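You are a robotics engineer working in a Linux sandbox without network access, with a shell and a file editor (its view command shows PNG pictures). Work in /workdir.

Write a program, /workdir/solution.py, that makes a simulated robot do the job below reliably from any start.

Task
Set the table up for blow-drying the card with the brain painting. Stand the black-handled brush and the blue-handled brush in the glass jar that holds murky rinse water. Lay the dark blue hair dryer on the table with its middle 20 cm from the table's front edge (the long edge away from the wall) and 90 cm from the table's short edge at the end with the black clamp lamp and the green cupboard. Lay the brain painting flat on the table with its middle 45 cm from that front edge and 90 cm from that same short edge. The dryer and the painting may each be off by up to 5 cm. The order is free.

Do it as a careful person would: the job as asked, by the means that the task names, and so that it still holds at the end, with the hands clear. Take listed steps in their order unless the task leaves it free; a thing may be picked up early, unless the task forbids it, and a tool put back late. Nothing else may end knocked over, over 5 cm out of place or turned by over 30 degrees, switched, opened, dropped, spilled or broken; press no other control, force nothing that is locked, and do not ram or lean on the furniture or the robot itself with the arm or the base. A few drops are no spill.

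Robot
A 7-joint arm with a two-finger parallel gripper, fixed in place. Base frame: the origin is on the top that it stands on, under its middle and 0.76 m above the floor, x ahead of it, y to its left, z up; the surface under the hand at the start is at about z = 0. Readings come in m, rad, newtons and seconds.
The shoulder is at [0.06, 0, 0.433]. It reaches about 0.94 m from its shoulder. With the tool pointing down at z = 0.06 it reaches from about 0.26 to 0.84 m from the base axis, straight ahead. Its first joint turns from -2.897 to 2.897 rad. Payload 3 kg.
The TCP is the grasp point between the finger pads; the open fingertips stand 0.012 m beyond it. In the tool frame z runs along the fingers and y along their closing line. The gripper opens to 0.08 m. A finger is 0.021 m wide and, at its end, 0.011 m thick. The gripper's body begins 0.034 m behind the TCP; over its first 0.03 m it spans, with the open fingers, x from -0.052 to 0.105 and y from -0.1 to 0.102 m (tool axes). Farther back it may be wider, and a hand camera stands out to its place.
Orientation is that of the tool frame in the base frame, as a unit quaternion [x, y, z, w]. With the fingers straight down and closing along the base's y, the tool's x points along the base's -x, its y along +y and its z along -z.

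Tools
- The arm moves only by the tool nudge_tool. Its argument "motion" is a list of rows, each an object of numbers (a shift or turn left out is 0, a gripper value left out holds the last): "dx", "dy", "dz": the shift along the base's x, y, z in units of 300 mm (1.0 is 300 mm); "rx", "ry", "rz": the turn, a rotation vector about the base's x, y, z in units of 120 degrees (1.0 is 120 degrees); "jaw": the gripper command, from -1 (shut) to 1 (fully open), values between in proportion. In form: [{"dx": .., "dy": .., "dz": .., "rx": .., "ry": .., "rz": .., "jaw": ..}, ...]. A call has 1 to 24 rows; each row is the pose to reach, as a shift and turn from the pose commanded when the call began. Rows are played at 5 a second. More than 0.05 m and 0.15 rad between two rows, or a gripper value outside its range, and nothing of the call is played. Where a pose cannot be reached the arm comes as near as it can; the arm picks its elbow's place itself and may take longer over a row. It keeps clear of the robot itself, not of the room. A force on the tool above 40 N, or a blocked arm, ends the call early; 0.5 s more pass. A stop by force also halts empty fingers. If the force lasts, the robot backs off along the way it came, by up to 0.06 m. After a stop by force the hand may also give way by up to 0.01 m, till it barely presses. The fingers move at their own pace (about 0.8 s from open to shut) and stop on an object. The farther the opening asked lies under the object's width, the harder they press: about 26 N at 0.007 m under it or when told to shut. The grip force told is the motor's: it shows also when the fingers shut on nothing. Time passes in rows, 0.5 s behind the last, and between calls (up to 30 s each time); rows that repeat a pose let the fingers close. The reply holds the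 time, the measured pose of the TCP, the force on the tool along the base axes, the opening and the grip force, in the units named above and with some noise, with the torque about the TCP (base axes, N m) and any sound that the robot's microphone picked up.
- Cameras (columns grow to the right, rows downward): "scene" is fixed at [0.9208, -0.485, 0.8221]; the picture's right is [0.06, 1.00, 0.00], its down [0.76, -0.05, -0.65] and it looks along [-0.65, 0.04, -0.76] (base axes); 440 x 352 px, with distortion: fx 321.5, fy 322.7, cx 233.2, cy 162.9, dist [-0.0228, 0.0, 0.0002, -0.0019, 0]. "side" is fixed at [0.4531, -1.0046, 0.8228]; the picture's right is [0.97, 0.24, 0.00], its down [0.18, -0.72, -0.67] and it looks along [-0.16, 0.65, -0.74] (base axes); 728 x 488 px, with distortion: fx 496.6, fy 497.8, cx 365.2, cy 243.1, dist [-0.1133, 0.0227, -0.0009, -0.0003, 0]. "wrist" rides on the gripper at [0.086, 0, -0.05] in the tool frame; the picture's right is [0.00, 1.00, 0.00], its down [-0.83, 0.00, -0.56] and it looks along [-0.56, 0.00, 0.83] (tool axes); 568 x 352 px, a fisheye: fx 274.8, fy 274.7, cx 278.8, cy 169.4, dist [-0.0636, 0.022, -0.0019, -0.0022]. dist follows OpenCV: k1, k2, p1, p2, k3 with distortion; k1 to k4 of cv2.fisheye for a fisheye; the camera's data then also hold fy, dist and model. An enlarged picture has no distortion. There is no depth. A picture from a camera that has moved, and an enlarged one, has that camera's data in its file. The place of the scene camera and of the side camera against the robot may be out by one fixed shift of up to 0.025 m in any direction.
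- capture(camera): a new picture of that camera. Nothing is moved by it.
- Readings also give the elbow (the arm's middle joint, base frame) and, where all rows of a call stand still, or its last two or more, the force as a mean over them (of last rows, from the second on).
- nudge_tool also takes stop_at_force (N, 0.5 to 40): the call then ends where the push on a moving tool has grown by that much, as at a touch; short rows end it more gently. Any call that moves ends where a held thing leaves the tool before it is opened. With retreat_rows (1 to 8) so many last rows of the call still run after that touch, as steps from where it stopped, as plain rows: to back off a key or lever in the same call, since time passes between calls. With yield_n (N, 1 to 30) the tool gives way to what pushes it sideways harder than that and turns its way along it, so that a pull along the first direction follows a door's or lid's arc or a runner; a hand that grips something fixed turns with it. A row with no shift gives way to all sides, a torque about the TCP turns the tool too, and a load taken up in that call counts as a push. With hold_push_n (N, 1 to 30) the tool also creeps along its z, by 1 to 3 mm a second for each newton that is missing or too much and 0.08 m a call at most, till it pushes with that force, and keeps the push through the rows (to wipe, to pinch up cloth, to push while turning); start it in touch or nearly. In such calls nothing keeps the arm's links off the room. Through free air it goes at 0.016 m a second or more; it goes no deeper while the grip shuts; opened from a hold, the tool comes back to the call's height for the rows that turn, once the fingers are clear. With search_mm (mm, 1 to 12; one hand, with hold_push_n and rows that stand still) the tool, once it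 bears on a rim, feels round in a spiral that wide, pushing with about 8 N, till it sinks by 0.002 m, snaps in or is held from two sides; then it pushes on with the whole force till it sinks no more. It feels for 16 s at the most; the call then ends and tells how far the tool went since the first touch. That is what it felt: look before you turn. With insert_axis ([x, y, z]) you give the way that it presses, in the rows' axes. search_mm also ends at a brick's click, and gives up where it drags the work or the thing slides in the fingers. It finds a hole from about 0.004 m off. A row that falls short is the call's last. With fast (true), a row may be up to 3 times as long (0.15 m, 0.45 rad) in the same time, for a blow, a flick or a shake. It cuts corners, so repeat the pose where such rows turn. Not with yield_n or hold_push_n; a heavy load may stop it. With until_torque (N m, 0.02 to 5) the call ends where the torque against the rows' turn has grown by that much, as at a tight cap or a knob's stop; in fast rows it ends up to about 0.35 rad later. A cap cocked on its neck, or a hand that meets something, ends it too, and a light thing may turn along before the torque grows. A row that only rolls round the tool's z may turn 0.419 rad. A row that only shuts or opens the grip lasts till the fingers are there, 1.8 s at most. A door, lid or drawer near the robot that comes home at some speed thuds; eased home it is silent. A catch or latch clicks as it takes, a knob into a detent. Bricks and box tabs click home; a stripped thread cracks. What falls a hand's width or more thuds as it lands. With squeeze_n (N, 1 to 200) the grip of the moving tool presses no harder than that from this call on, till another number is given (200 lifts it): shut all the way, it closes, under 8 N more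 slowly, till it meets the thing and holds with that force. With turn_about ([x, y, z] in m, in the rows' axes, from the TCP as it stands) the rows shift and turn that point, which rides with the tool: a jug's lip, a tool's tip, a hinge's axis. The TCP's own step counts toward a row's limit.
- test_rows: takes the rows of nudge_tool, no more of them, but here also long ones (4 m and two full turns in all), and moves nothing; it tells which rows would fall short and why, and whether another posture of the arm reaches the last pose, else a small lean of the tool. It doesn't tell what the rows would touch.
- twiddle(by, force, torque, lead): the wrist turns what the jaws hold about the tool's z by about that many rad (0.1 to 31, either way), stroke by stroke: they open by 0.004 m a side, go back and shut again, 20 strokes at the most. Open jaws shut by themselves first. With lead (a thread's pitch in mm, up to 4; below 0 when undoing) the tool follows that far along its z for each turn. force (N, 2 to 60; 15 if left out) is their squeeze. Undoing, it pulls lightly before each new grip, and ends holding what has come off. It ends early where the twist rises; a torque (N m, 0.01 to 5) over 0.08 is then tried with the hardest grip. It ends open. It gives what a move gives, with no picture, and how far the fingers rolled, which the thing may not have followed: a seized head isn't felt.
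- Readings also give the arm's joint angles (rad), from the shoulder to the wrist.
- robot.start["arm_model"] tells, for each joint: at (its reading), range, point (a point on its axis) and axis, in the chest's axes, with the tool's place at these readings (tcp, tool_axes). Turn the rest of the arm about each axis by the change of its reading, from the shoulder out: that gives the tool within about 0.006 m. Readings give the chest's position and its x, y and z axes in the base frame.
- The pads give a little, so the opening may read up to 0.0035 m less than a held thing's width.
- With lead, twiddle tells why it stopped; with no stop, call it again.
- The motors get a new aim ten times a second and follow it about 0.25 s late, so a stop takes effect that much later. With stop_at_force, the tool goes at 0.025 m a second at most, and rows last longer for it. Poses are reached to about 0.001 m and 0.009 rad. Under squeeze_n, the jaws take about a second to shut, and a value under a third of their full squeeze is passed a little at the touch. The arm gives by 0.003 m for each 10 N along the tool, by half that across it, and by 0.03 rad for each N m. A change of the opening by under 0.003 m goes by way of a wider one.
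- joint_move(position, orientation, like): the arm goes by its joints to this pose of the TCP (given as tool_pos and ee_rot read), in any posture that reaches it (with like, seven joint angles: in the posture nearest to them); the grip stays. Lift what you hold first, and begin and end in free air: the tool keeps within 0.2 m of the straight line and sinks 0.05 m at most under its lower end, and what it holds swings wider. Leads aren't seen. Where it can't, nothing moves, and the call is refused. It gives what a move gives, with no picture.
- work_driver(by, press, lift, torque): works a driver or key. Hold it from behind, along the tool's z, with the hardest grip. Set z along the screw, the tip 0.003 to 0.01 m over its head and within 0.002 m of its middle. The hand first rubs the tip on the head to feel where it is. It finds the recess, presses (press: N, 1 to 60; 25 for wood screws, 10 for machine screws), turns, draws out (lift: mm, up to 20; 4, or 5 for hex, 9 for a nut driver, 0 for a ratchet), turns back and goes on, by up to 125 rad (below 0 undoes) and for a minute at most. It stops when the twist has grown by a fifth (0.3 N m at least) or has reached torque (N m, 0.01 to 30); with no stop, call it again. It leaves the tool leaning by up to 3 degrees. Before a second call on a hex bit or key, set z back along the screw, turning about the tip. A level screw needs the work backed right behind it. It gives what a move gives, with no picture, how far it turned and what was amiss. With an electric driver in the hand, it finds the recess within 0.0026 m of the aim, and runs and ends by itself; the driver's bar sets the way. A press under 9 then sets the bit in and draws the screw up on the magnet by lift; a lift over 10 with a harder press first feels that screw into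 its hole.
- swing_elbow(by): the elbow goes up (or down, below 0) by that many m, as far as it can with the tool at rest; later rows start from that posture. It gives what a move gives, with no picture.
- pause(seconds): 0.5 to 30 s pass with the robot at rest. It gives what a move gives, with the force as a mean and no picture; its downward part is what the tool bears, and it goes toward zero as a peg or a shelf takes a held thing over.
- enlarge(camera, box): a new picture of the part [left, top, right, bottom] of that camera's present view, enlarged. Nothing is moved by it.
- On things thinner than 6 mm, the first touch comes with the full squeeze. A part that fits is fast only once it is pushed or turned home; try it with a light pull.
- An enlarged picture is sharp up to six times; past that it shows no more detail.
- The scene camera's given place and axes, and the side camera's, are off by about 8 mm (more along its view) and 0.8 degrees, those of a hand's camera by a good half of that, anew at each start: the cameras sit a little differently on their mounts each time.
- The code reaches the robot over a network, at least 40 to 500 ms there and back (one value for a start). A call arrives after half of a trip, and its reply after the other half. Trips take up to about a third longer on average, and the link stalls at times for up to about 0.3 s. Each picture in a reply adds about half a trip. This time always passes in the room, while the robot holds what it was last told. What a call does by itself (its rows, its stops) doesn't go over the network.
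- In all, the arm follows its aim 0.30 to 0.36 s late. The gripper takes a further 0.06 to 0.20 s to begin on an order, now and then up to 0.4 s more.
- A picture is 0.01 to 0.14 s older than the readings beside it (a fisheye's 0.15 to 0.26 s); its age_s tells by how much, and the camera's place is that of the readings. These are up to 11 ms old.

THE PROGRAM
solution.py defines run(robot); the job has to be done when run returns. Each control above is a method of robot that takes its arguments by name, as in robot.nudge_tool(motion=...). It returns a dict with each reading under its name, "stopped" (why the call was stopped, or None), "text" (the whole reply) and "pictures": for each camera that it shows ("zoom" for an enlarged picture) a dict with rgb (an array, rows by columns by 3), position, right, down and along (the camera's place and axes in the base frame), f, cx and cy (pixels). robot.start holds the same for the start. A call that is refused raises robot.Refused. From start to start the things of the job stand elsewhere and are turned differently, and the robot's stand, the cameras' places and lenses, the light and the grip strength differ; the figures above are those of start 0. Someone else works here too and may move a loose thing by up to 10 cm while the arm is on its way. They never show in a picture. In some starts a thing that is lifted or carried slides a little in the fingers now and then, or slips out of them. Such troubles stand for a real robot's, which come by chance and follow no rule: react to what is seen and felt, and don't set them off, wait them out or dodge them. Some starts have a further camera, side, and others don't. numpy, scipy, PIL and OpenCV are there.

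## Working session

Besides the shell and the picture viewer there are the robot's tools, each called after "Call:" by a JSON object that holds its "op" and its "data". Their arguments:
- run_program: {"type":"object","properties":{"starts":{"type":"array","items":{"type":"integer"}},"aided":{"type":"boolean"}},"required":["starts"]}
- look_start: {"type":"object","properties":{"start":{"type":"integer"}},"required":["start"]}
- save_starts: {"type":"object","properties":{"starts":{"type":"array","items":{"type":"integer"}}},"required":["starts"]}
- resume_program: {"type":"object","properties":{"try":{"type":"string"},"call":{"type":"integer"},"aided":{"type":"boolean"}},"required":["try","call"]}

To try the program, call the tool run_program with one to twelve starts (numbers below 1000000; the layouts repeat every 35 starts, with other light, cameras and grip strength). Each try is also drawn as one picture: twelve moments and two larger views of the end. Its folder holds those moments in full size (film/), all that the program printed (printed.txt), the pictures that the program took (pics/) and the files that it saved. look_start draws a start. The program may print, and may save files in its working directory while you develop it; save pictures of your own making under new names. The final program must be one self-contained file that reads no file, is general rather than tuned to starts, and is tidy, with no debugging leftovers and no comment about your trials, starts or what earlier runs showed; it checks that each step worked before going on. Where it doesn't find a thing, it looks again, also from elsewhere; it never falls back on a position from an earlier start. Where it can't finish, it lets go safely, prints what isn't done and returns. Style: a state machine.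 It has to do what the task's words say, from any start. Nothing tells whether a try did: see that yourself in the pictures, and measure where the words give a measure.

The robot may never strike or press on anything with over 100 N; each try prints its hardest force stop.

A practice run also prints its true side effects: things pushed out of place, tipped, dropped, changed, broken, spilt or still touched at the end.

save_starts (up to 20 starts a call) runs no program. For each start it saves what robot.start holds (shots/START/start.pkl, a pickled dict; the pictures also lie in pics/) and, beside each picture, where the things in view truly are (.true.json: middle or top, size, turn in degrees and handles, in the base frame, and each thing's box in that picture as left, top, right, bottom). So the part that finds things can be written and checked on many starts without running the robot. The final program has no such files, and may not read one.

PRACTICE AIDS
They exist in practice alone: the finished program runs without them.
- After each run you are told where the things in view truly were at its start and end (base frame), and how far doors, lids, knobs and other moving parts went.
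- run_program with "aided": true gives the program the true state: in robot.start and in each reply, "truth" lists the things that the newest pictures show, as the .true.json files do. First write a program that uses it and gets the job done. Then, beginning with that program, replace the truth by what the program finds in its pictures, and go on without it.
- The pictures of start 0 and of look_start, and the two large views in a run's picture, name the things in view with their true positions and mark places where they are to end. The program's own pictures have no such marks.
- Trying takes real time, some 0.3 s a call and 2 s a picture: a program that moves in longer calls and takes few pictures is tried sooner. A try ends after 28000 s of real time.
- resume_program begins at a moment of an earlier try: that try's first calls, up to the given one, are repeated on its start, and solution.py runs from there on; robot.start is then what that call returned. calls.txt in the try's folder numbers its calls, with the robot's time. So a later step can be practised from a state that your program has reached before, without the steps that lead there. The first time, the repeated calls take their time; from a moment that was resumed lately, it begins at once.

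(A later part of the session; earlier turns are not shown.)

```bash
cd /workdir; cat dev/job.py
```

```text
from sight import *
# BEGIN
DOWN = np.diag([-1.0, 1.0, -1.0])
CAMERA = np.array([0.086, 0.0, -0.05])
CAMERA_TILT = np.radians(30)
PINCH = np.array([0.0, 0.0, 0.009])
OPEN, RAKE_OPENING, BRUSH_OPENING, FETCH_OPENING = 0.08, 0.04, 0.026, 0.016
LIMB_RADIUS, EASY_REACH, STRAIGHTEST_ELBOW = 0.07, 0.78, 0.6
FOREARM = ((0.0, 0.0), (0.0, 0.06), (0.07, 0.06), (0.13, 0.04), (0.19, 0.015), (0.25, 0.0), (0.31, 0.0), (0.37, 0.0))
HAND = np.array([[(-0.02, -0.103, -0.075), (0.02, 0.103, -0.034)],
                 [(-0.028, -0.1, -0.12), (0.028, 0.1, -0.075)],
                 [(-0.043, -0.08, -0.11), (0.043, 0.08, -0.06)],
                 [(-0.054, -0.03, -0.083), (-0.02, 0.03, -0.047)],
                 [(0.02, -0.014, -0.085), (0.112, 0.014, -0.051)],
                 [(-0.045, -0.045, -0.23), (0.045, 0.045, -0.12)]])
FINGER = np.array([[(-0.0105, 0.0, -0.015), (0.0105, 0.013, 0.012)],
                   [(-0.0105, 0.0, -0.034), (0.0105, 0.026, -0.015)]])
PLATE = np.array([(-0.19, -0.11, 0.07), (0.125, -0.11, 0.07), (0.125, 0.195, 0.07), (-0.19, 0.195, 0.07)])
COLUMN = np.array([(0.06, 0.0, z, 0.09) for z in np.linspace(0.14, 0.45, 6)])
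MAST = np.array([(-0.17, 0.175, z, 0.025) for z in np.linspace(0.12, 0.92, 17)])
NOTHING = np.zeros((0, 4))


class Failure(Exception):
    """A step did not work out."""


def combinations(*ranges):
    return np.array(list(itertools.product(*ranges)), float).T


def tool(yaw, tilt=0.0, flip=0.0, roll=0.0):
    """Tool rotations with the fingers tilted from straight down towards the yaw; the camera trails unless flipped."""
    yaw, tilt, flip, roll = np.broadcast_arrays(yaw, tilt, flip, roll)
    return Rotation.from_euler("ZXY", np.stack([yaw, roll, -tilt], -1)).as_matrix() @ about_z(np.pi * flip) @ DOWN


def spheres(start, end, radius, count):
    """A row of spheres (x, y, z, radius), the form in which all obstacles are kept."""
    return np.column_stack([np.linspace(start, end, count), np.broadcast_to(radius, count)])


def placed(shape, position, rotation):
    """A shape of spheres at a pose, or at each of an array of poses."""
    centres = position[..., None, :] + shape[:, :3] @ np.swapaxes(rotation, -1, -2)
    return np.concatenate([centres, np.broadcast_to(shape[:, 3:], (*centres.shape[:-1], 1))], -1)


def as_seen(shape, sighting):
    return placed(shape, sighting.place, about_z(sighting.yaw))


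def gap(shapes, obstacles):
    """The least distance of each shape from the obstacles."""
    flat = shapes.reshape(-1, 4)
    distances = (cdist(flat[:, :3], obstacles[:, :3]) - obstacles[:, 3]).min(1, initial=1.0) - flat[:, 3]
    return distances.reshape(shapes.shape[:-1]).min(-1, initial=1.0)


def hand_gap(positions, rotations, boxes, obstacles):
    """The least distance of the hand's boxes from the obstacles, at each pose."""
    local = (obstacles[..., :3] - positions[..., None, :]) @ rotations
    distances = [np.linalg.norm(local - local.clip(low, high), axis=-1) for low, high in boxes]
    return (np.min(distances, 0) - obstacles[..., 3]).min(-1, initial=1.0)


def hand_height(positions, rotations, boxes):
    """The height of the lowest corner of the hand's boxes, at each pose."""
    return positions[:, 2] + (boxes * rotations[:, None, None, 2]).min(2).sum(2).min(1)


def finger_boxes(opening):
    finger = FINGER + [0.0, opening / 2, 0.0]
    return np.concatenate([finger, np.sort(finger * [1, -1, 1], 1)])


def hand_boxes(opening):
    return np.concatenate([HAND, finger_boxes(opening)])


def pinching(spots, rotations, opening):
    """Tool positions with the fingertips on the table, on either side of a brush that lies at the spot."""
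    corners = combinations((-0.008, 0.008), (-opening / 2 - 0.008, opening / 2 + 0.008), [0.013])
    height = -(rotations[..., 2, :] @ corners).min(-1, keepdims=True)
    return spots * FLAT + 0.004 * UP + (height - 0.004) / rotations[..., 2, 2:] * rotations[..., 2]


def looking_over(positions, rotations):
    """Tool positions from which the wrist camera sees the whole of a brush that is to be pinched."""
    return positions + 0.13 * UP + 0.05 * rotations[..., 0] * FLAT


class Kinematics:
    """The arm's model, for arrays of postures."""

    def __init__(self, start):
        model = start["arm_model"]
        chest, frame = np.array(start["chest position"]), np.array(start["chest axes"])
        self.zero = np.array(model["at"])
        self.low, self.high = np.array(model["range"]).T
        self.low[3] = STRAIGHTEST_ELBOW
        self.pivots = chest + model["point"] @ frame
        self.axes = unit(model["axis"] @ frame)
        self.tcp = chest + model["tcp"] @ frame
        self.tool = Rotation.from_matrix((model["tool_axes"] @ frame).T).as_matrix()

    def forward(self, joints):
        rotation, shift = np.tile(np.eye(3), (len(joints), 1, 1)), np.zeros((len(joints), 3))
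        pivots, axes = [], []
        for pivot, axis, angle in zip(self.pivots, self.axes, (joints - self.zero).T):
            pivots.append(rotation @ pivot + shift)
            axes.append(rotation @ axis)
            rotation = rotation @ Rotation.from_rotvec(angle[:, None] * axis).as_matrix()
            shift = pivots[-1] - rotation @ pivot
        return rotation @ self.tcp + shift, rotation @ self.tool, np.stack(pivots, 1), np.stack(axes, 1)

    def solve(self, positions, rotations, joints, steps=30):
        """Postures near the given ones that reach the poses, and whether they do."""
        low, high = self.low + 0.06, self.high - 0.06
        for _ in range(steps):
            at, facing, pivots, axes = self.forward(joints)
            error = np.hstack([positions - at, 0.3 * Rotation.from_matrix(rotations @ facing.mT).as_rotvec()])
            jacobian = np.concatenate([np.cross(axes, at[:, None] - pivots), 0.3 * axes], 2)
            for _ in range(2):
                step = (jacobian @ np.linalg.solve(jacobian.mT @ jacobian + 3e-4 * np.eye(6), error[..., None]))[..., 0]
                jacobian = jacobian * ~((joints <= low) & (step < 0) | (joints >= high) & (step > 0))[..., None]
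            joints = np.clip(joints + step / np.maximum(np.abs(step).max(1, keepdims=True) / 0.4, 1), low, high)
        return joints, np.linalg.norm(error, axis=1) < 0.002

    def seeds(self, positions, rotations, swing):
        """Elbow-up postures that face the poses, with the elbow swung aside."""
        azimuth = np.arctan2(*(positions - self.pivots[0]).T[1::-1])
        yaw = np.arctan2(-rotations[:, 0, 1], rotations[:, 1, 1])
        middle = (self.low[6] + self.high[6]) / 2
        return np.column_stack(np.broadcast_arrays(
            azimuth - 0.8 * swing, 0.4, swing, 1.8, 0.0, 0.8, middle + wrap(azimuth - yaw - middle)))

    def strain(self, joints):
        """A cost for being near a joint's limit, leaning back or swung aside."""
        room = np.minimum(joints - self.low, self.high - joints)
        return 3 * (0.3 - room).clip(0).sum(1) + 3 * (-0.8 - joints[:, 1]).clip(0) + 0.3 * np.abs(joints[:, 2])

    def limbs(self, joints):
        """Spheres along the arm: the wide elbow, the forearm with its bulge on one side, and the wrist."""
        at, facing, pivots, axes = self.forward(joints)
        centres = np.stack([pivots[:, 2] - 0.06 * axes[:, 2],
                            *(pivots[:, 3] + side * axes[:, 3] for side in (-0.045, 0.045)),
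                            *(pivots[:, 5] - back * axes[:, 4] + side * axes[:, 5] for back, side in FOREARM),
                            *(at - back * facing[:, :, 2] for back in (0.1, 0.17, 0.23))], 1)
        return np.concatenate([centres, np.full((*centres.shape[:2], 1), LIMB_RADIUS)], -1)


class Arm:
    """The robot's motions, with its latest readings."""

    def __init__(self, robot):
        self.robot = robot
        self.read(robot.start)

    def read(self, reply):
        self.position = np.array(reply["tool_pos"])
        self.rotation = Rotation.from_quat(reply["ee_rot"]).as_matrix()
        self.joints = np.array(reply["joint angles"])
        self.opening = reply["opening"]
        self.at_rest = False
        return reply.get("stopped")

    def play(self, position, rotation, step, **options):
        """Move along a straight line; the reason if the motion was stopped."""
        shift, turn = position - self.position, Rotation.from_matrix(rotation @ self.rotation.T).as_rotvec()
        count = int(max(np.linalg.norm(shift) / step, np.linalg.norm(turn) / (4 * step))) + 1
        row = np.concatenate([shift / 0.3, turn / np.radians(120)]) / count
        for done in range(0, count, 22):
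            rows = np.minimum(np.arange(1, min(count - done, 22) + 3), min(count - done, 22))[:, None] * row
            motion = [dict(zip(("dx", "dy", "dz", "rx", "ry", "rz"), values)) for values in rows.tolist()]
            stopped = self.read(self.robot.nudge_tool(motion=motion, **options))
            if stopped:
                return stopped
        return None

    def move(self, position, rotation=None, step=0.03, **options):
        stopped = self.play(position, self.rotation if rotation is None else rotation, step, **options)
        if stopped or np.linalg.norm(position - self.position) > 0.015:
            raise Failure(f"a motion ended early ({stopped or 'out of reach'})")

    def feel(self, position, force, slack, step=0.012):
        """Move gently till the position or a touch; a touch that comes early is felt for a second time."""
        for _ in range(2):
            self.play(position, self.rotation, step, stop_at_force=force)
            if np.linalg.norm(position - self.position) < slack:
                return
        raise Failure("the hand has stopped short of its aim")

    def touch_down(self, position):
        """Set the fingertips on the table, which they should meet at the position."""
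        if self.position[2] > position[2] + 0.015:
            self.feel(position + 0.012 * UP, 4, 0.004)
        self.feel(position - 0.003 * UP, 3, 0.0055, step=0.001)

    def swing(self, position, rotation, joints):
        stopped = self.read(self.robot.joint_move(
            position=position.tolist(), orientation=Rotation.from_matrix(rotation).as_quat().tolist(),
            like=joints.tolist()))
        if stopped:
            raise Failure(f"a motion ended early ({stopped})")

    def grip(self, opening):
        """Set the opening, a second time if a stop has halted the fingers."""
        for _ in range(2):
            if not self.read(self.robot.nudge_tool(motion=[{"jaw": 2 * opening / OPEN - 1}] * 3)):
                return

    def settle(self):
        if not self.at_rest:
            self.read(self.robot.pause(seconds=0.5))
        self.at_rest = True


class Eyes:
    """The wrist and scene cameras, corrected by their errors of pose once these are known."""

    def __init__(self, robot, arm):
        self.robot, self.arm = robot, arm
        self.wrist_error = self.scene_error = np.zeros(6)

    def shoot(self, zoom=False):
        """A wrist picture with the hand's state."""
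        self.arm.settle()
        if zoom:
            lens = self.robot.start["pictures"]["wrist"]
            box = np.tile([lens["cx"], lens["cy"]], 2) + lens["f"] * np.array([-0.55, -0.55, 0.55, 0.45])
            picture = self.robot.enlarge(camera="wrist", box=box.astype(int).tolist())["pictures"]["zoom"]
        else:
            picture = self.robot.capture(camera="wrist")["pictures"]["wrist"]
        return picture, self.arm.position, self.arm.rotation, self.arm.opening

    def develop(self, shot):
        view = View(shot[0], self.wrist_error)
        view.hide_own_hand(*shot[1:])
        return view

    def wrist(self, zoom=False):
        return self.develop(self.shoot(zoom))

    def overview(self):
        return View(self.robot.start["pictures"]["scene"], self.scene_error)

    def scene(self, centre, radius):
        """The scene camera's enlarged view of a region, without the hand and its nearer finger."""
        self.arm.settle()
        whole = self.overview()
        pixel, half = whole.pixels(centre[None])[0], whole.lens["f"] * radius / np.linalg.norm(centre - whole.place)
        box = np.concatenate([pixel - half, pixel + half]).clip(0, np.tile(whole.rgb.shape[1::-1], 2))
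        reply = self.robot.enlarge(camera="scene", box=box.astype(int).tolist())
        view = View(reply["pictures"]["zoom"], self.scene_error)
        side = np.sign((view.place - self.arm.position) @ self.arm.rotation[:, 1])
        for low, high in np.concatenate([HAND, (FINGER + [0.0, self.arm.opening / 2, 0.0]) * [1, side, 1]]):
            view.hide(self.arm.position + combinations(*zip(low, high)).T @ self.arm.rotation.T)
        return view


@dataclass
class Table:
    """Its frame runs from the corner at the lamp's end along the front edge (x) and towards the wall (y)."""
    corner: np.ndarray
    yaw: float

    def point(self, local):
        return self.corner + local @ about_z(self.yaw).T

    def local(self, points):
        return (points - self.corner) @ about_z(self.yaw)


DRYER_GOAL, CARD_GOAL = np.array([0.90, 0.20, 0.0]), np.array([0.90, 0.45, 0.0])
DRYER_MIDDLE = np.array([0.0, -0.065, 0.0])
DRYER_GRIP = np.array([-0.033, 0.0, BARREL_HEIGHT])
WALL_SIDE = ((0.85, 0.1), (0.85, 0.27), (0.81, 0.44), (0.745, 0.62), (0.745, 0.75))
LAMP_HEAD = ((0.43, 0.675, 0.42), (0.55, 0.675, 0.42))


def brush_shape(brush, radius):
    return spheres((brush.butt, 0.0, 0.004), (brush.tip, 0.0, 0.004), radius, 32)


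def dryer_shape(side):
    x = np.linspace(-0.1, 0.085, 14)
    barrel = spheres((x[0], 0, 0), (x[-1], 0, 0), np.interp(x, BARREL_X, BARREL_RADIUS) + 0.001, len(x))
    return np.vstack([barrel, spheres(*DRYER_HANDLE, 0.02, 7)]) * [1, side, 1, 1] + [0, 0, BARREL_HEIGHT, 0]


class Scene:
    """What has been seen of the table and the things on it; None or absent where a thing has not been found."""

    def __init__(self):
        self.table = self.jar = self.dryer = self.card = None
        self.lying, self.standing, self.cord = {}, {}, NOTHING

    def fixtures(self):
        """The robot's plate, column and mast, and the lamps and things along the wall."""
        rows = [COLUMN, MAST, *(spheres(a, b, 0.03, 12) for a, b in zip(PLATE, np.roll(PLATE, 1, 0)))]
        if self.table:
            rows += [spheres(*self.table.point([(0.2, *row), (1.4, *row)]), 0.1, 16) for row in WALL_SIDE]
            rows.append(spheres(*self.table.point(LAMP_HEAD), 0.075, 5))
        return np.vstack(rows)

    def jar_spheres(self):
        if not self.jar:
            return NOTHING
        rim = np.column_stack([JAR_MOUTH * heading(CIRCLE) + (JAR_HEIGHT - 0.005) * UP, np.full(len(CIRCLE), 0.005)])
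        return np.vstack([rim, spheres(0 * UP, 0.07 * UP, JAR_RADIUS, 6)]) + [*self.jar.place, 0]

    def standing_spheres(self):
        return np.vstack([NOTHING, *(spheres(*ends, 0.005, 20) for ends in self.standing.values())])

    def dryer_spheres(self):
        return as_seen(dryer_shape(self.dryer.side), self.dryer) if self.dryer else NOTHING
< truncated lines 318-807 >
...   if wrap(np.arctan2(*arm.position[1::-1]) - self.direction) > np.radians(-10):
            arm.feel(arm.position + 0.08 * heading(self.direction - np.radians(45)), 4, 0.01)
            arm.move(radius * heading(self.direction - np.radians(10)) + arm.position[2] * UP)

    def find_table(self):
        """Calibrate the cameras on the table's stains, and find its front edge and the short edge by the robot."""
        if self.direction is None:
            self.head_for_table()
        ahead = about_z(self.direction)
        for x, y, yaw in TABLE_VIEWS:
            spot = ahead @ [x, y, 0] + min(self.failures, 2) * self.planner.random.uniform(-0.04, 0.04, 3) * FLAT
            if self.face(spot, 0.45, self.direction + np.radians([yaw, yaw - 15, yaw + 15])):
                self.table_shots.append(self.eyes.shoot())
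        self.eyes.wrist_error = np.zeros(6)
        error = camera_error([self.eyes.develop(shot) for shot in self.table_shots], ahead @ [0.4, -0.2, 0])
        if error is None:
            raise Failure("the wrist camera's views of the table do not agree")
        self.eyes.wrist_error = error
        views = [self.eyes.develop(shot) for shot in self.table_shots]
        front = find_edge(views, (ahead @ [0.35, -0.42, 0], self.direction, 0.35, 0.25), np.radians(span(25, 0.5)))
        if not front:
            raise Failure("the table's front edge is not in sight")
        along, across = heading(front.yaw), heading(front.yaw + np.pi / 2)
        foot = (front.place @ across) * across
        for back, inward, yaw in ((0.15, 0.05, 180), (0.1, 0.1, 135)):
            if self.face(foot - back * along + inward * across, 0.42, front.yaw + np.radians([yaw, yaw + 20]), 0.3):
                views.append(self.eyes.wrist())
        short = find_edge(views, (foot - 0.25 * along + 0.1 * across, front.yaw - np.pi / 2, 0.09, 0.3), np.zeros(1))
        if not short:
            raise Failure("the table's short edge is not in sight")
        self.scene.table = Table(foot + (short.place @ along) * along, front.yaw)
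        error = camera_error([self.eyes.overview()], self.scene.table.point([0.7, 0.25, 0]), views)
        if error is not None:
            self.eyes.scene_error = error
        return State.SURVEY

    def survey(self):
        """Look the table over and find everything anew; repeated surveys look from other places."""
        scene, wide, close = self.scene, [], []
        for spot in SURVEY_SPOTS[self.idle_surveys % 2]:
            if self.face(scene.table.point([*spot, 0])):
                wide.append(self.eyes.wrist())
                close.append(self.eyes.wrist(zoom=True))
        area = (scene.table.point([0.78, 0.35, 0]), scene.table.yaw, 0.52, 0.37)
        scene.dryer, scene.card, scene.jar = (find(wide + close, area) for find in (find_dryer, find_card, find_jar))
        if scene.dryer:
            scene.dryer = self.look_for(find_dryer, scene.dryer.place) or scene.dryer
        if scene.jar:
            self.inspect_jar()
        for view in close:
            view.hide_spheres(np.vstack([scene.dryer_spheres(), scene.standing_spheres()]))
        cord = np.pad(find_cord(close, area), ((0, 0), (0, 1)))
        found = {brush: self.find_lying(close, brush) for brush in BRUSHES if brush not in scene.standing}
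        scene.lying = {brush: seen for brush, seen in found.items() if seen}
        scene.cord = cord[gap(cord[:, None], scene.lying_spheres(scene.lying, 0.012)) > 0]
        self.idle_surveys += 1
        return State.CHOOSE

    def choose(self):
        """The brushes come first, as the dryer might cover them; the card comes last, as the cord might drag it."""
        scene, planner = self.scene, self.planner
        self.choices += 1
        if not scene.remaining(TOLERANCE):
            return State.FINISH if self.idle_surveys else State.SURVEY
        if self.choices > MOST_CHOICES:
            return State.FINISH
        if not (scene.jar and scene.dryer) and self.idle_surveys < 2:
            return State.SURVEY
        lying = list(scene.lying) if scene.jar else []
        at_cord = [brush for brush in lying if scene.touches_cord(brush)]
        clear = [brush for brush in lying if brush not in at_cord]
        for plan, state, brushes in ((planner.brush_grasp, State.GRASP_BRUSH, clear),
                                     (planner.brush_fetch, State.FETCH_BRUSH, lying),
                                     (planner.brush_grasp, State.GRASP_BRUSH, at_cord),
                                     (planner.brush_rake, State.FETCH_BRUSH, lying)):
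            for self.brush in brushes:
                self.path = plan(self.brush)
                if self.path:
                    return state
        if len(scene.lying) + len(scene.standing) < len(BRUSHES) and self.idle_surveys < 2:
            return State.SURVEY
        hindered = list(filter(None, (planner.brush_grasp(brush, with_dryer=False) for brush in lying)))
        if scene.dryer and (hindered or not scene.dryer_is_placed(TOLERANCE)):
            sprung_back = self.dryer_lays >= 2 and scene.dryer_is_placed(0.12) and not hindered
            self.path = planner.dryer_move(hindered, turning=not sprung_back)
            if self.path:
                return State.GRASP_DRYER
        if scene.card and not scene.card_is_placed(TOLERANCE):
            self.path = planner.card_slide()
            if self.path:
                return State.SLIDE_CARD
        return State.SURVEY if self.idle_surveys < MOST_IDLE_SURVEYS else State.FINISH

    def fetch_brush(self):
        """Draw a brush along the table, out from under the cord or into reach; the fingers pinch or rake it."""
        arm, path, seen = self.arm, self.path, self.scene.lying[self.brush]
        if not self.hover(seen, partial(find_brush, brush=self.brush)):
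            return State.CHOOSE
        opening, = path.choice
        arm.move(path.positions[1], path.rotations[1])
        arm.grip(opening)
        arm.touch_down(path.positions[2])
        arm.move(arm.position + 0.002 * UP)
        if opening == FETCH_OPENING:
            arm.grip(0.003)
            arm.move(arm.position + 0.002 * UP)
        arm.move(arm.position + path.positions[-2] - path.positions[2], step=0.008)
        arm.grip(opening)
        arm.move(path.positions[-1], step=0.015)
        arm.grip(OPEN)
        self.survey()
        if np.linalg.norm(self.scene.lying.get(self.brush, seen).place - seen.place) < 0.015:
            raise Failure(f"the {self.brush.name} has not come along")
        return State.CHOOSE

    def grasp_brush(self):
        arm, brush, path, seen = self.arm, self.brush, self.path, self.scene.lying[self.brush]
        if not self.hover(seen, partial(find_brush, brush=brush)):
            return State.CHOOSE
        arm.move(path.positions[1], path.rotations[1])
        arm.grip(BRUSH_OPENING)
        arm.touch_down(path.positions[-1])
        arm.grip(0.0)
        if not 0.0015 < arm.opening < 0.009:
            raise Failure(f"the fingers have not closed on the {brush.name}")
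        _, _, skew, reach = path.choice
        self.hold = Hold(brush, brush.length - reach, heading(seen.yaw + skew) @ arm.rotation)
        self.aims, self.brush_shown = 0, False
        del self.scene.lying[brush]
        arm.move(path.positions[1], step=0.02)
        return State.AIM_BRUSH

    def watch(self, spot):
        """The scene camera's view of a spot on the table and of the hand above it."""
        return self.eyes.scene(spot + self.arm.position[2] / 2 * UP, 0.2)

    def bring_brush_over(self, spot):
        """Carry the brush so high that it cannot catch the jar, and lower it over a spot."""
        arm, hold = self.arm, self.hold
        if gap(placed(hold.sweep(), arm.position, arm.rotation), self.scene.jar_spheres()) < 0.02:
            self.rise(JAR_HEIGHT + hold.ahead + 0.06)
        self.dip = self.planner.insertion(hold, spot, self.eyes.overview().place)
        self.travel(self.dip)
        arm.move(self.dip.positions[1], self.dip.rotations[1], step=0.015)
        if arm.opening < 0.0015:
            raise Failure(f"the {self.brush.name} has slipped out")
        return self.watch(spot)

    def moved_jar(self, view):
        """Where a view shows the jar, if that is not its known place."""
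        known = self.scene.jar.place
        seen = find_jar([view], (known, 0.0, 0.16, 0.16), doubt=0.35)
        return seen if seen and np.linalg.norm(seen.place - known) > 0.008 else None

    def hold_in(self, view):
        """The hold that a view shows, which is the known one unless the brush has slid; None if it is not made out.

        The slack grows with each aim, so that the noise of a poor view does not keep the hand aiming.
        """
        arm, hold = self.arm, self.hold
        view.hide_spheres(COLUMN)
        axes = np.array([hold.direction, np.cross([0.0, 1.0, 0.0], hold.direction)])
        found = find_held(view, arm.position + arm.rotation @ PINCH, axes @ arm.rotation.T, hold.brush, hold.ahead)
        if not found:
            return None
        swing, ahead = found
        slack = 0.05 + 0.02 * self.aims
        slid = abs(swing) > slack or abs(ahead - hold.ahead) > 0.018
        return Hold(hold.brush, ahead, heading(swing)[:2] @ axes) if slid else hold

    def aim_brush(self):
        """Hold the brush over the jar; aim anew if the jar has been moved or the brush has slid in the fingers."""
        scene, planned = self.scene, self.hold
        self.aims += 1
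        if self.aims > MOST_AIMS:
            raise Failure(f"the {self.brush.name} cannot be lined up with the jar")
        view = self.bring_brush_over(scene.jar.place)
        moved, hold = self.moved_jar(view), self.hold_in(view)
        if moved:
            scene.standing = {brush: ends + moved.place - scene.jar.place for brush, ends in scene.standing.items()}
            scene.jar = moved
        self.hold = hold or planned
        if moved or self.hold is not planned:
            return State.AIM_BRUSH
        return State.STAND_BRUSH if hold or self.brush_shown else State.SHOW_BRUSH

    def show_brush(self):
        """Look at the held brush farther along the table, against another background."""
        hold = self.hold_in(self.bring_brush_over(self.scene.jar.place + 0.2 * heading(self.scene.table.yaw)))
        if not hold:
            raise Failure(f"the {self.brush.name} is not seen in the fingers")
        self.hold, self.brush_shown = hold, True
        return State.AIM_BRUSH

    def has_missed_jar(self):
        view = self.watch(self.scene.jar.place)
        if self.moved_jar(view):
            return True
        tip = self.arm.position + self.arm.rotation @ (self.hold_in(view) or self.hold).tip
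        return np.linalg.norm((tip - self.scene.jar.place) * FLAT) > JAR_RADIUS + 0.015

    def stand_brush(self):
        arm, dip = self.arm, self.dip
        arm.feel(dip.positions[3], 3, 0.02)
        if self.aims < MOST_AIMS - 1 and self.has_missed_jar():
            arm.move(dip.positions[1], step=0.015)
            return State.AIM_BRUSH
        arm.grip(BRUSH_OPENING)
        self.hold = None
        arm.move(dip.positions[4], step=0.015)
        arm.move(dip.positions[5])
        arm.grip(OPEN)
        self.inspect_jar()
        if self.brush not in self.scene.standing:
            raise Failure(f"the {self.brush.name} is not seen standing in the jar")
        return State.CHOOSE

    def grasp_dryer(self):
        arm, path = self.arm, self.path
        if not self.hover(self.scene.dryer, find_dryer, rough=True):
            return State.CHOOSE
        arm.move(path.positions[0], path.rotations[0])
        arm.feel(path.positions[1], 5, 0.008)
        arm.grip(0.0)
        if not 0.05 < arm.opening < 0.075:
            raise Failure("the fingers have not closed on the dryer's waist")
        self.carrying_dryer = True
        arm.move(path.positions[2], step=0.012)
        return State.LAY_DRYER

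    def lay_dryer(self):
        arm, path = self.arm, self.path
        for position, rotation in zip(path.positions[4:-2:2], path.rotations[4:-2:2]):
            arm.move(position, rotation, step=0.02)
        self.set_dryer_down()
        arm.move(path.positions[-1])
        self.dryer_lays += 1
        return State.SURVEY

    def set_dryer_down(self):
        self.arm.feel(self.arm.position * FLAT + (self.path.positions[1, 2] - 0.003) * UP, 7, 0.04)
        self.arm.grip(OPEN)
        self.carrying_dryer = False

    def slide_card(self):
        arm, path, goal = self.arm, self.path, self.scene.table.point(CARD_GOAL)
        if not self.hover(self.scene.card, find_card, symmetry=4):
            return State.CHOOSE
        arm.move(path.positions[0], path.rotations[0])
        arm.grip(*path.choice)
        arm.touch_down(path.positions[2])
        arm.move(arm.position + goal - self.scene.card.place, step=0.008, hold_push_n=5)
        arm.move(arm.position + 0.14 * UP)
        arm.grip(OPEN)
        self.scene.card = find_card([self.eyes.wrist()], (goal, 0.0, 0.24, 0.24))
        if not self.scene.card_is_placed(TOLERANCE):
            raise Failure("the card has not come along to its place")
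        return State.CHOOSE

    def let_go(self):
        """Set down what the hand holds, and lift the open hand clear."""
        arm = self.arm
        try:
            if self.carrying_dryer and arm.opening > 0.02:
                self.set_dryer_down()
            elif self.hold and arm.opening > 0.0015:
                self.rise(CLEAR_HEIGHT)
                self.travel(self.path)
                arm.move(self.path.positions[1])
                arm.feel(self.path.positions[-1], 4, 0.02)
        finally:
            self.hold, self.carrying_dryer = None, False
            arm.grip(BRUSH_OPENING if arm.opening < BRUSH_OPENING + 0.005 else OPEN)
            if arm.position[2] < 0.2:
                arm.play(self.planner.free_end(arm.position - 0.08 * arm.rotation[:, 2]), arm.rotation, 0.015)
                arm.play(self.planner.free_end(arm.position * FLAT + CLEAR_HEIGHT * UP), arm.rotation, 0.02)
            arm.grip(OPEN)

    def recover(self):
        self.let_go()
        if self.failures >= MOST_FAILURES:
            return State.FINISH
        return State.SURVEY if self.scene.table else State.FIND_TABLE

    def step(self, state):
        try:
            return getattr(self, state.name.lower())()
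        except (Failure, self.robot.Refused) as failure:
            print(f"{state.name}: {failure}")
            self.failures += 1
            self.planner.variety = min(0.4 * self.failures, 1.5)
            return State.RECOVER if self.failures <= MOST_FAILURES + 1 else State.FINISH


def run(robot):
    job = Job(robot)
    state = State.FIND_TABLE
    while state is not State.FINISH:
        state = job.step(state)
    remaining = job.scene.remaining(LAST_TOLERANCE)
    print("Not done: " + "; ".join(remaining) if remaining else "Done.")
```

```bash
cd /workdir; ls runs | tail -30; ls runs/067_start458; cat runs/067_start458/printed.txt; wc -l runs/067_start458/calls.txt; ls runs/067_start458/pics | wc -l
```

```text
065_start700
065_start705
065_start714
065_start723
065_start730
065_start731
066_start469
066_start470
066_start471
066_start472
066_start473
066_start474
066_start475
066_start476
066_start477
066_start478
066_start479
066_start480
067_start457
067_start458
067_start459
067_start460
067_start461
067_start462
067_start463
067_start464
067_start465
067_start466
067_start467
067_start468
calls.txt
film
film.png
pics
printed.txt
solution.py
GRASP_BRUSH: a motion ended early (stopped in row 8: the held thing left the tool; the commanded pose is now the measured one)
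GRASP_BRUSH: the fingers have not closed on the black-handled brush
FETCH_BRUSH: the hand has stopped short of its aim
FETCH_BRUSH: the hand has stopped short of its aim
FETCH_BRUSH: the hand has stopped short of its aim
FETCH_BRUSH: the hand has stopped short of its aim
FETCH_BRUSH: the hand has stopped short of its aim
FETCH_BRUSH: the hand has stopped short of its aim
FETCH_BRUSH: the hand has stopped short of its aim
FETCH_BRUSH: the hand has stopped short of its aim
Done.
1031 runs/067_start458/calls.txt
524
```

```bash
cd /workdir; sed -n 316,570p dev/job.py
```

```text
    def dryer_spheres(self):
        return as_seen(dryer_shape(self.dryer.side), self.dryer) if self.dryer else NOTHING

    def lying_spheres(self, brushes, radius):
        return np.vstack([NOTHING, *(as_seen(brush_shape(brush, radius), self.lying[brush]) for brush in brushes)])

    def flat_spheres(self, but=None):
        """The room around the card and the lying brushes."""
        card = [*self.card.place, 0.07] if self.card else NOTHING
        return np.vstack([card, self.lying_spheres(self.lying.keys() - {but}, 0.04)])

    def touches_cord(self, brush):
        """Whether the cord lies at the brush, or where the fingers would come down beside it."""
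        fingers = as_seen(np.array([[brush.butt + 0.045, 0.0, 0.004, 0.03]]), self.lying[brush])
        return gap(np.vstack([self.lying_spheres([brush], 0.016), fingers]), self.cord) < 0

    def obstacles(self, with_dryer=True):
        return np.vstack([self.fixtures(), self.jar_spheres(), self.standing_spheres(),
                          self.dryer_spheres() if with_dryer else NOTHING])

    def dryer_is_placed(self, tolerance):
        if not self.dryer:
            return False
        middle = self.dryer.place + about_z(self.dryer.yaw) @ (self.dryer.side * DRYER_MIDDLE)
        return np.linalg.norm(self.table.local(middle) - DRYER_GOAL) < tolerance

    def card_is_placed(self, tolerance):
        return bool(self.card) and np.linalg.norm(self.table.local(self.card.place) - CARD_GOAL) < tolerance

    def remaining(self, tolerance):
        """The parts of the job that are not seen to be done."""
        parts = {f"the {brush.name} does not stand in the jar": brush in self.standing for brush in BRUSHES}
        parts["the hair dryer is not at its place"] = self.dryer_is_placed(tolerance)
        parts["the brain painting is not at its place"] = self.card_is_placed(tolerance)
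        return [part for part, done in parts.items() if not done]


@dataclass
class Path:
    """Tool poses to pass through, the posture for the first, and the parameters that they were made from."""
    positions: np.ndarray
    rotations: np.ndarray
    joints: np.ndarray
    choice: np.ndarray


@dataclass
class Hold:
    """A brush in the fingers: how far its tip is ahead of them, and in which direction of the tool's frame."""
    brush: Brush
    ahead: float
    direction: np.ndarray

    @property
    def tip(self):
        return PINCH + self.ahead * self.direction

    def spheres(self):
        return spheres(self.tip, self.tip - self.brush.length * self.direction, 0.005, 12)

    def sweep(self):
        """The room that the brush can take up if it swings and slides in the fingers."""
        return np.array([[*PINCH, self.ahead + 0.02]])


class Planner:
    """Chooses the cheapest of many candidate motions that the arm can make without touching anything."""

    def __init__(self, kinematics, arm, scene):
        self.kinematics, self.arm, self.scene = kinematics, arm, scene
        self.random = np.random.default_rng(0)
        self.variety = 0.0

    def clearance(self, joints, opening, obstacles):
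        positions, rotations, _, _ = self.kinematics.forward(joints)
        limbs = self.kinematics.limbs(joints)
        return np.min([hand_gap(positions, rotations, hand_boxes(opening), obstacles), gap(limbs, obstacles),
                       hand_height(positions, rotations, HAND) + 0.003, limbs[..., 2].min(1) - LIMB_RADIUS], 0)

    def can_pinch(self, spots, rotation):
        """Whether the arm could come to take a brush at each of the spots."""
        rotations = np.tile(rotation, (len(spots), 1, 1))
        positions = pinching(spots, rotations, BRUSH_OPENING)
        joints, reached = self.kinematics.solve(positions, rotations, self.kinematics.seeds(positions, rotations, 0.0))
        return reached & (self.clearance(joints, BRUSH_OPENING, self.scene.obstacles()) > 0.015)

    def free_end(self, goal):
        """How far the hand can go straight towards a goal before the arm comes close to a fixture."""
        arm, positions = self.arm, np.linspace(self.arm.position, goal, 9)
        joints, _ = self.kinematics.solve(positions, np.tile(arm.rotation, (9, 1, 1)), np.tile(arm.joints, (9, 1)))
        room = self.clearance(joints, arm.opening, self.scene.fixtures())
        return positions[np.cumprod(room > min(room[0] - 0.003, 0.005)).sum() - 1]

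    def best_path(self, choices, costs, positions, rotations, opening, obstacles, margin=0.008):
        """The positions and rotations are lists of waypoints, each with one entry per candidate."""
        positions, rotations = np.stack(positions, 1), np.stack(rotations, 1)
        costs = costs + self.variety * self.random.random(len(costs))
        order = np.argsort(costs)[:min(np.isfinite(costs).sum(), 2400)]
        best, lowest = None, np.inf
        for begin in range(0, len(order), 120):
            if costs[order[begin]] + 1 > lowest:
                break
            index, swing = combinations(order[begin:begin + 120], (0.0, -0.7, 0.7, -1.2, 1.2))
            index = index.astype(int)
            seeds = self.kinematics.seeds(positions[index, 0], rotations[index, 0], swing)
            first = joints = self.kinematics.solve(positions[index, 0], rotations[index, 0], seeds)[0]
            strain = np.zeros(len(index))
            for k in range(positions.shape[1]):
                joints, reached = self.kinematics.solve(positions[index, k], rotations[index, k], joints, steps=8)
                free = reached & (self.clearance(joints, opening, obstacles) > margin)
                strain = np.maximum(strain, self.kinematics.strain(joints))
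                index, first, joints, strain = index[free], first[free], joints[free], strain[free]
                if not len(index):
                    break
            else:
                total = costs[index] + strain + 0.15 * np.linalg.norm(first - self.arm.joints, axis=1)
                if total.min() < lowest:
                    lowest, pick = total.min(), index[total.argmin()]
                    best = Path(positions[pick], rotations[pick], first[total.argmin()], choices[:, pick])
        return best

    def carrying_room(self, hold, positions, rotations, obstacles):
        """The room around a brush on its way: it stays over the table, and no nearer to the jar than at the ends."""
        brush = placed(hold.spheres(), positions, rotations)
        from_jar = gap(placed(hold.sweep(), positions, rotations), self.scene.jar_spheres())
        return np.min([gap(brush, obstacles), brush[..., 2].min(1) - 0.05,
                       self.scene.table.local(brush[..., :3].mean(1))[:, 1] + 0.02,
                       from_jar - min(from_jar[0], from_jar[-1], 0.04) + 0.04], 0)

    def route(self, goal, hold):
        """Postures from the present one to the goal, in a line that bulges away from obstacles if it has to."""
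        line = np.linspace(self.arm.joints, goal, 17)
        positions, rotations, _, _ = self.kinematics.forward(line)
        bulge = np.sqrt(np.sin(np.linspace(0, np.pi, len(line))))[:, None]
        aside = (0, -0.08, 0.08, -0.16, 0.16)
        detours = combinations(aside, aside, (0, 0.06, 0.12, 0.2, -0.06)).T
        obstacles = self.scene.obstacles()
        best, widest = None, 0.005
        for detour in sorted(detours, key=np.linalg.norm):
            joints = line
            if detour.any():
                joints, _ = self.kinematics.solve(positions + bulge * detour, rotations, line, steps=8)
            at, facing, _, _ = self.kinematics.forward(joints)
            room = np.minimum(self.clearance(joints, self.arm.opening, obstacles),
                              hand_height(at, facing, hand_boxes(OPEN)) - 0.06)
            if hold:
                room = np.minimum(room, self.carrying_room(hold, at, facing, obstacles))
            if room[1:-1].min() > widest:
                widest = room[1:-1].min()
                stride = int(np.clip(14 / (np.abs(goal - line[0]).max() + 0.01), 2, 4 if detour.any() else 16))
                best = joints[stride:-1:stride]
            if best is not None and widest > min(0.04, room[0], room[-1]) - 0.005:
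                break
        if best is None:
            raise Failure("there is no free way for the arm")
        return best

    def viewpoint(self, spot, distance, yaws, slant):
        """A pose from which the wrist camera looks at the spot, about that far off the vertical."""
        yaw, off = choices = combinations(yaws, np.radians([0, -15, 15, -30, 30]))
        sight = heading(yaw) * np.sin(slant + off)[:, None] - UP * np.cos(slant + off)[:, None]
        rotations = tool(yaw, slant + off - CAMERA_TILT)
        positions = spot - distance * sight - rotations @ CAMERA
        return self.best_path(choices, 4 * np.abs(off), [positions], [rotations], OPEN, self.scene.obstacles(), 0.04)

    def snagging(self, positions, rotations, opening):
        """A cost for fingers that come near the dryer's cord."""
        return 5 * ramp(hand_gap(positions, rotations, finger_boxes(opening), self.scene.cord), 0.006, 0.0)

    def brush_grasp(self, brush, with_dryer=True):
        """A pen grip near the butt, so that the bristles can reach the bottom of the jar."""
        seen = self.scene.lying[brush]
        flip, tilt, skew, reach = choices = combinations(
            (0, 1), np.radians([10, 18, 0]), np.radians([0, -15, 15]), (0.036, 0.045, 0.056, 0.07))
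        rotations = tool(seen.yaw + skew, tilt, flip)
        spots = seen.place + (brush.butt + reach)[:, None] * heading(seen.yaw)
        grasps = pinching(spots, rotations, BRUSH_OPENING)
        costs = (6 * np.abs(tilt - np.radians(8)) + 4 * np.abs(skew) + 40 * np.abs(reach - 0.25 * brush.length)
                 + self.snagging(grasps, rotations, BRUSH_OPENING))
        positions = [looking_over(grasps, rotations), *(grasps + rise * UP for rise in (0.13, 0.08, 0.04, 0.0))]
        obstacles = self.scene.obstacles(with_dryer)
        return self.best_path(choices, costs, positions, [rotations] * 5, BRUSH_OPENING, obstacles)

    def brush_draws(self, brush, ways):
        """The best shifts of a lying brush to where it can be grasped, clear of the cord, and their costs."""
        scene, seen = self.scene, self.scene.lying[brush]
        way, distance = combinations(ways, (0.05, 0.09, 0.13, 0.17))
        shifts = distance[:, None] * heading(seen.yaw + way)
        swept = placed(brush_shape(brush, 0.01), seen.place + np.linspace(0, shifts, 6, axis=1), about_z(seen.yaw))
        room = gap(swept, np.vstack([scene.obstacles(), scene.flat_spheres(but=brush)]))
        slack = gap(swept, scene.cord)
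        across = scene.table.local(swept[..., :3])[..., 1]
        from_edge = across.min(2)
        free = ((room[:, 1:].min(1) > np.minimum(0.0, room[:, 0])) & (slack[:, -1] > 0.01)
                & (from_edge[:, -1] > np.minimum(0.03, from_edge[:, 0] - 0.005)) & (across[:, -1].max(1) < 0.55))
        grips = seen.place + (brush.butt + 0.045) * heading(seen.yaw) + shifts
        free &= self.can_pinch(grips, tool(seen.yaw)) | self.can_pinch(grips, tool(seen.yaw, flip=1))
        reach = np.linalg.norm(swept[:, -1, 0, :3] - self.kinematics.pivots[0], axis=1)
        costs = (6 * distance + 30 * (reach - 0.84).clip(0) + ramp(slack[:, -1], 0.03, 0.01)
                 + 3 * ramp(slack[:, 1:], 0.005, 0.0).mean(1) * np.abs(np.sin(way)) + ramp(from_edge[:, -1], 0.03, 0.0))
        best = np.flatnonzero(free)[np.argsort(costs[free])[:10]]
        return costs[best], shifts[best]

    def brush_fetch(self, brush):
        """Pinch the brush and draw it along the table: by the thick of its handle, unless the cord may lie on that."""
        seen = self.scene.lying[brush]
        draw_costs, draws = self.brush_draws(brush, CIRCLE[::2])
        if not len(draws):
            return None
        draw, flip, tilt, along = combinations(range(len(draws)), (0, 1), np.radians([0, -10, 10, -20, 20, -35, 35]),
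                                               (0.0, -0.015, 0.03, -0.045, brush.butt + 0.04, brush.butt + 0.02))
        rotations = tool(seen.yaw, tilt, flip)
        grasps = pinching(seen.place + along[:, None] * heading(seen.yaw), rotations, FETCH_OPENING)
        costs = (draw_costs[draw.astype(int)] + 2 * np.abs(tilt) + 15 * np.abs(along)
                 + 1.5 * (along < FERRULE[0]) * self.scene.touches_cord(brush))
        return self.table_path(costs, looking_over(grasps, rotations), grasps, draws[draw.astype(int)], rotations,
                               FETCH_OPENING)

    def brush_rake(self, brush):
        """Set the leaning fingertips down beyond a brush that lies across the edge of the reach, and draw it in."""
        seen = self.scene.lying[brush]
        draw_costs, draws = self.brush_draws(brush, np.radians([70, 90, 110, -70, -90, -110]))
        if not len(draws):
            return None
        draw, flip, tilt = combinations(range(len(draws)), (0, 1), np.radians([10, 15, 20, 25, 30, 35]))
        shifts = draws[draw.astype(int)]
        beyond = seen.yaw - np.copysign(np.pi / 2, shifts @ heading(seen.yaw + np.pi / 2))
        rotations = tool(beyond, tilt, flip)
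        middle = seen.place + (brush.butt + brush.tip) / 2 * heading(seen.yaw)
        starts = pinching(middle + 0.014 * heading(beyond), rotations, RAKE_OPENING)
        costs = draw_costs[draw.astype(int)] + 3 * tilt + np.abs(unit(shifts) @ heading(seen.yaw))
        return self.table_path(costs, starts + 0.18 * UP, starts, shifts, rotations, RAKE_OPENING)

    def table_path(self, costs, lookouts, starts, shifts, rotations, opening):
        """From a lookout down to the table, along it and up."""
        track = np.linspace(starts, starts + shifts, 4)
        return self.best_path(np.full((1, len(costs)), opening), costs + self.snagging(starts, rotations, opening),
                              [lookouts, starts + 0.13 * UP, *track, track[-1] + 0.13 * UP], [rotations] * 7,
                              max(opening, BRUSH_OPENING), self.scene.obstacles())

    def insertion(self, hold, jar, camera):
        """Down over the jar, into it and away, with the held brush side-on to the scene camera and in its sight."""
        scene = self.scene
        yaw, lean, aside, depth = choices = combinations(
            CIRCLE, np.radians([15, 5, 25]), (0.0, -0.013, 0.013), (0.018, 0.035, 0.05))
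        rotations = tool(yaw, np.arcsin(hold.direction[2]) + lean - np.pi / 2, hold.direction[0] > 0)
        above = jar + aside[:, None] * heading(yaw + np.pi / 2) + 0.135 * UP - rotations @ hold.tip
        inside = above + 0.045 * np.tan(lean)[:, None] * heading(yaw) + (depth - 0.135)[:, None] * UP
        away = inside - 0.09 * rotations[:, :, 2]
        crowding = np.min([gap(placed(hold.spheres(), position, rotations), scene.standing_spheres())
                           for position in np.linspace(above, inside, 6)], 0)
        sight = np.vstack([spheres(spot, spot + 0.3 * unit(camera - spot), 0.0, 12)
                           for spot in jar + np.outer((0.1, 0.16, 0.22), UP)])
        side_on = np.abs(heading(yaw + np.pi / 2) @ unit((camera - jar) * FLAT))
        others = [scene.table.point(DRYER_GOAL), *(seen.place for seen in (scene.dryer, *scene.lying.values()) if seen)]
```

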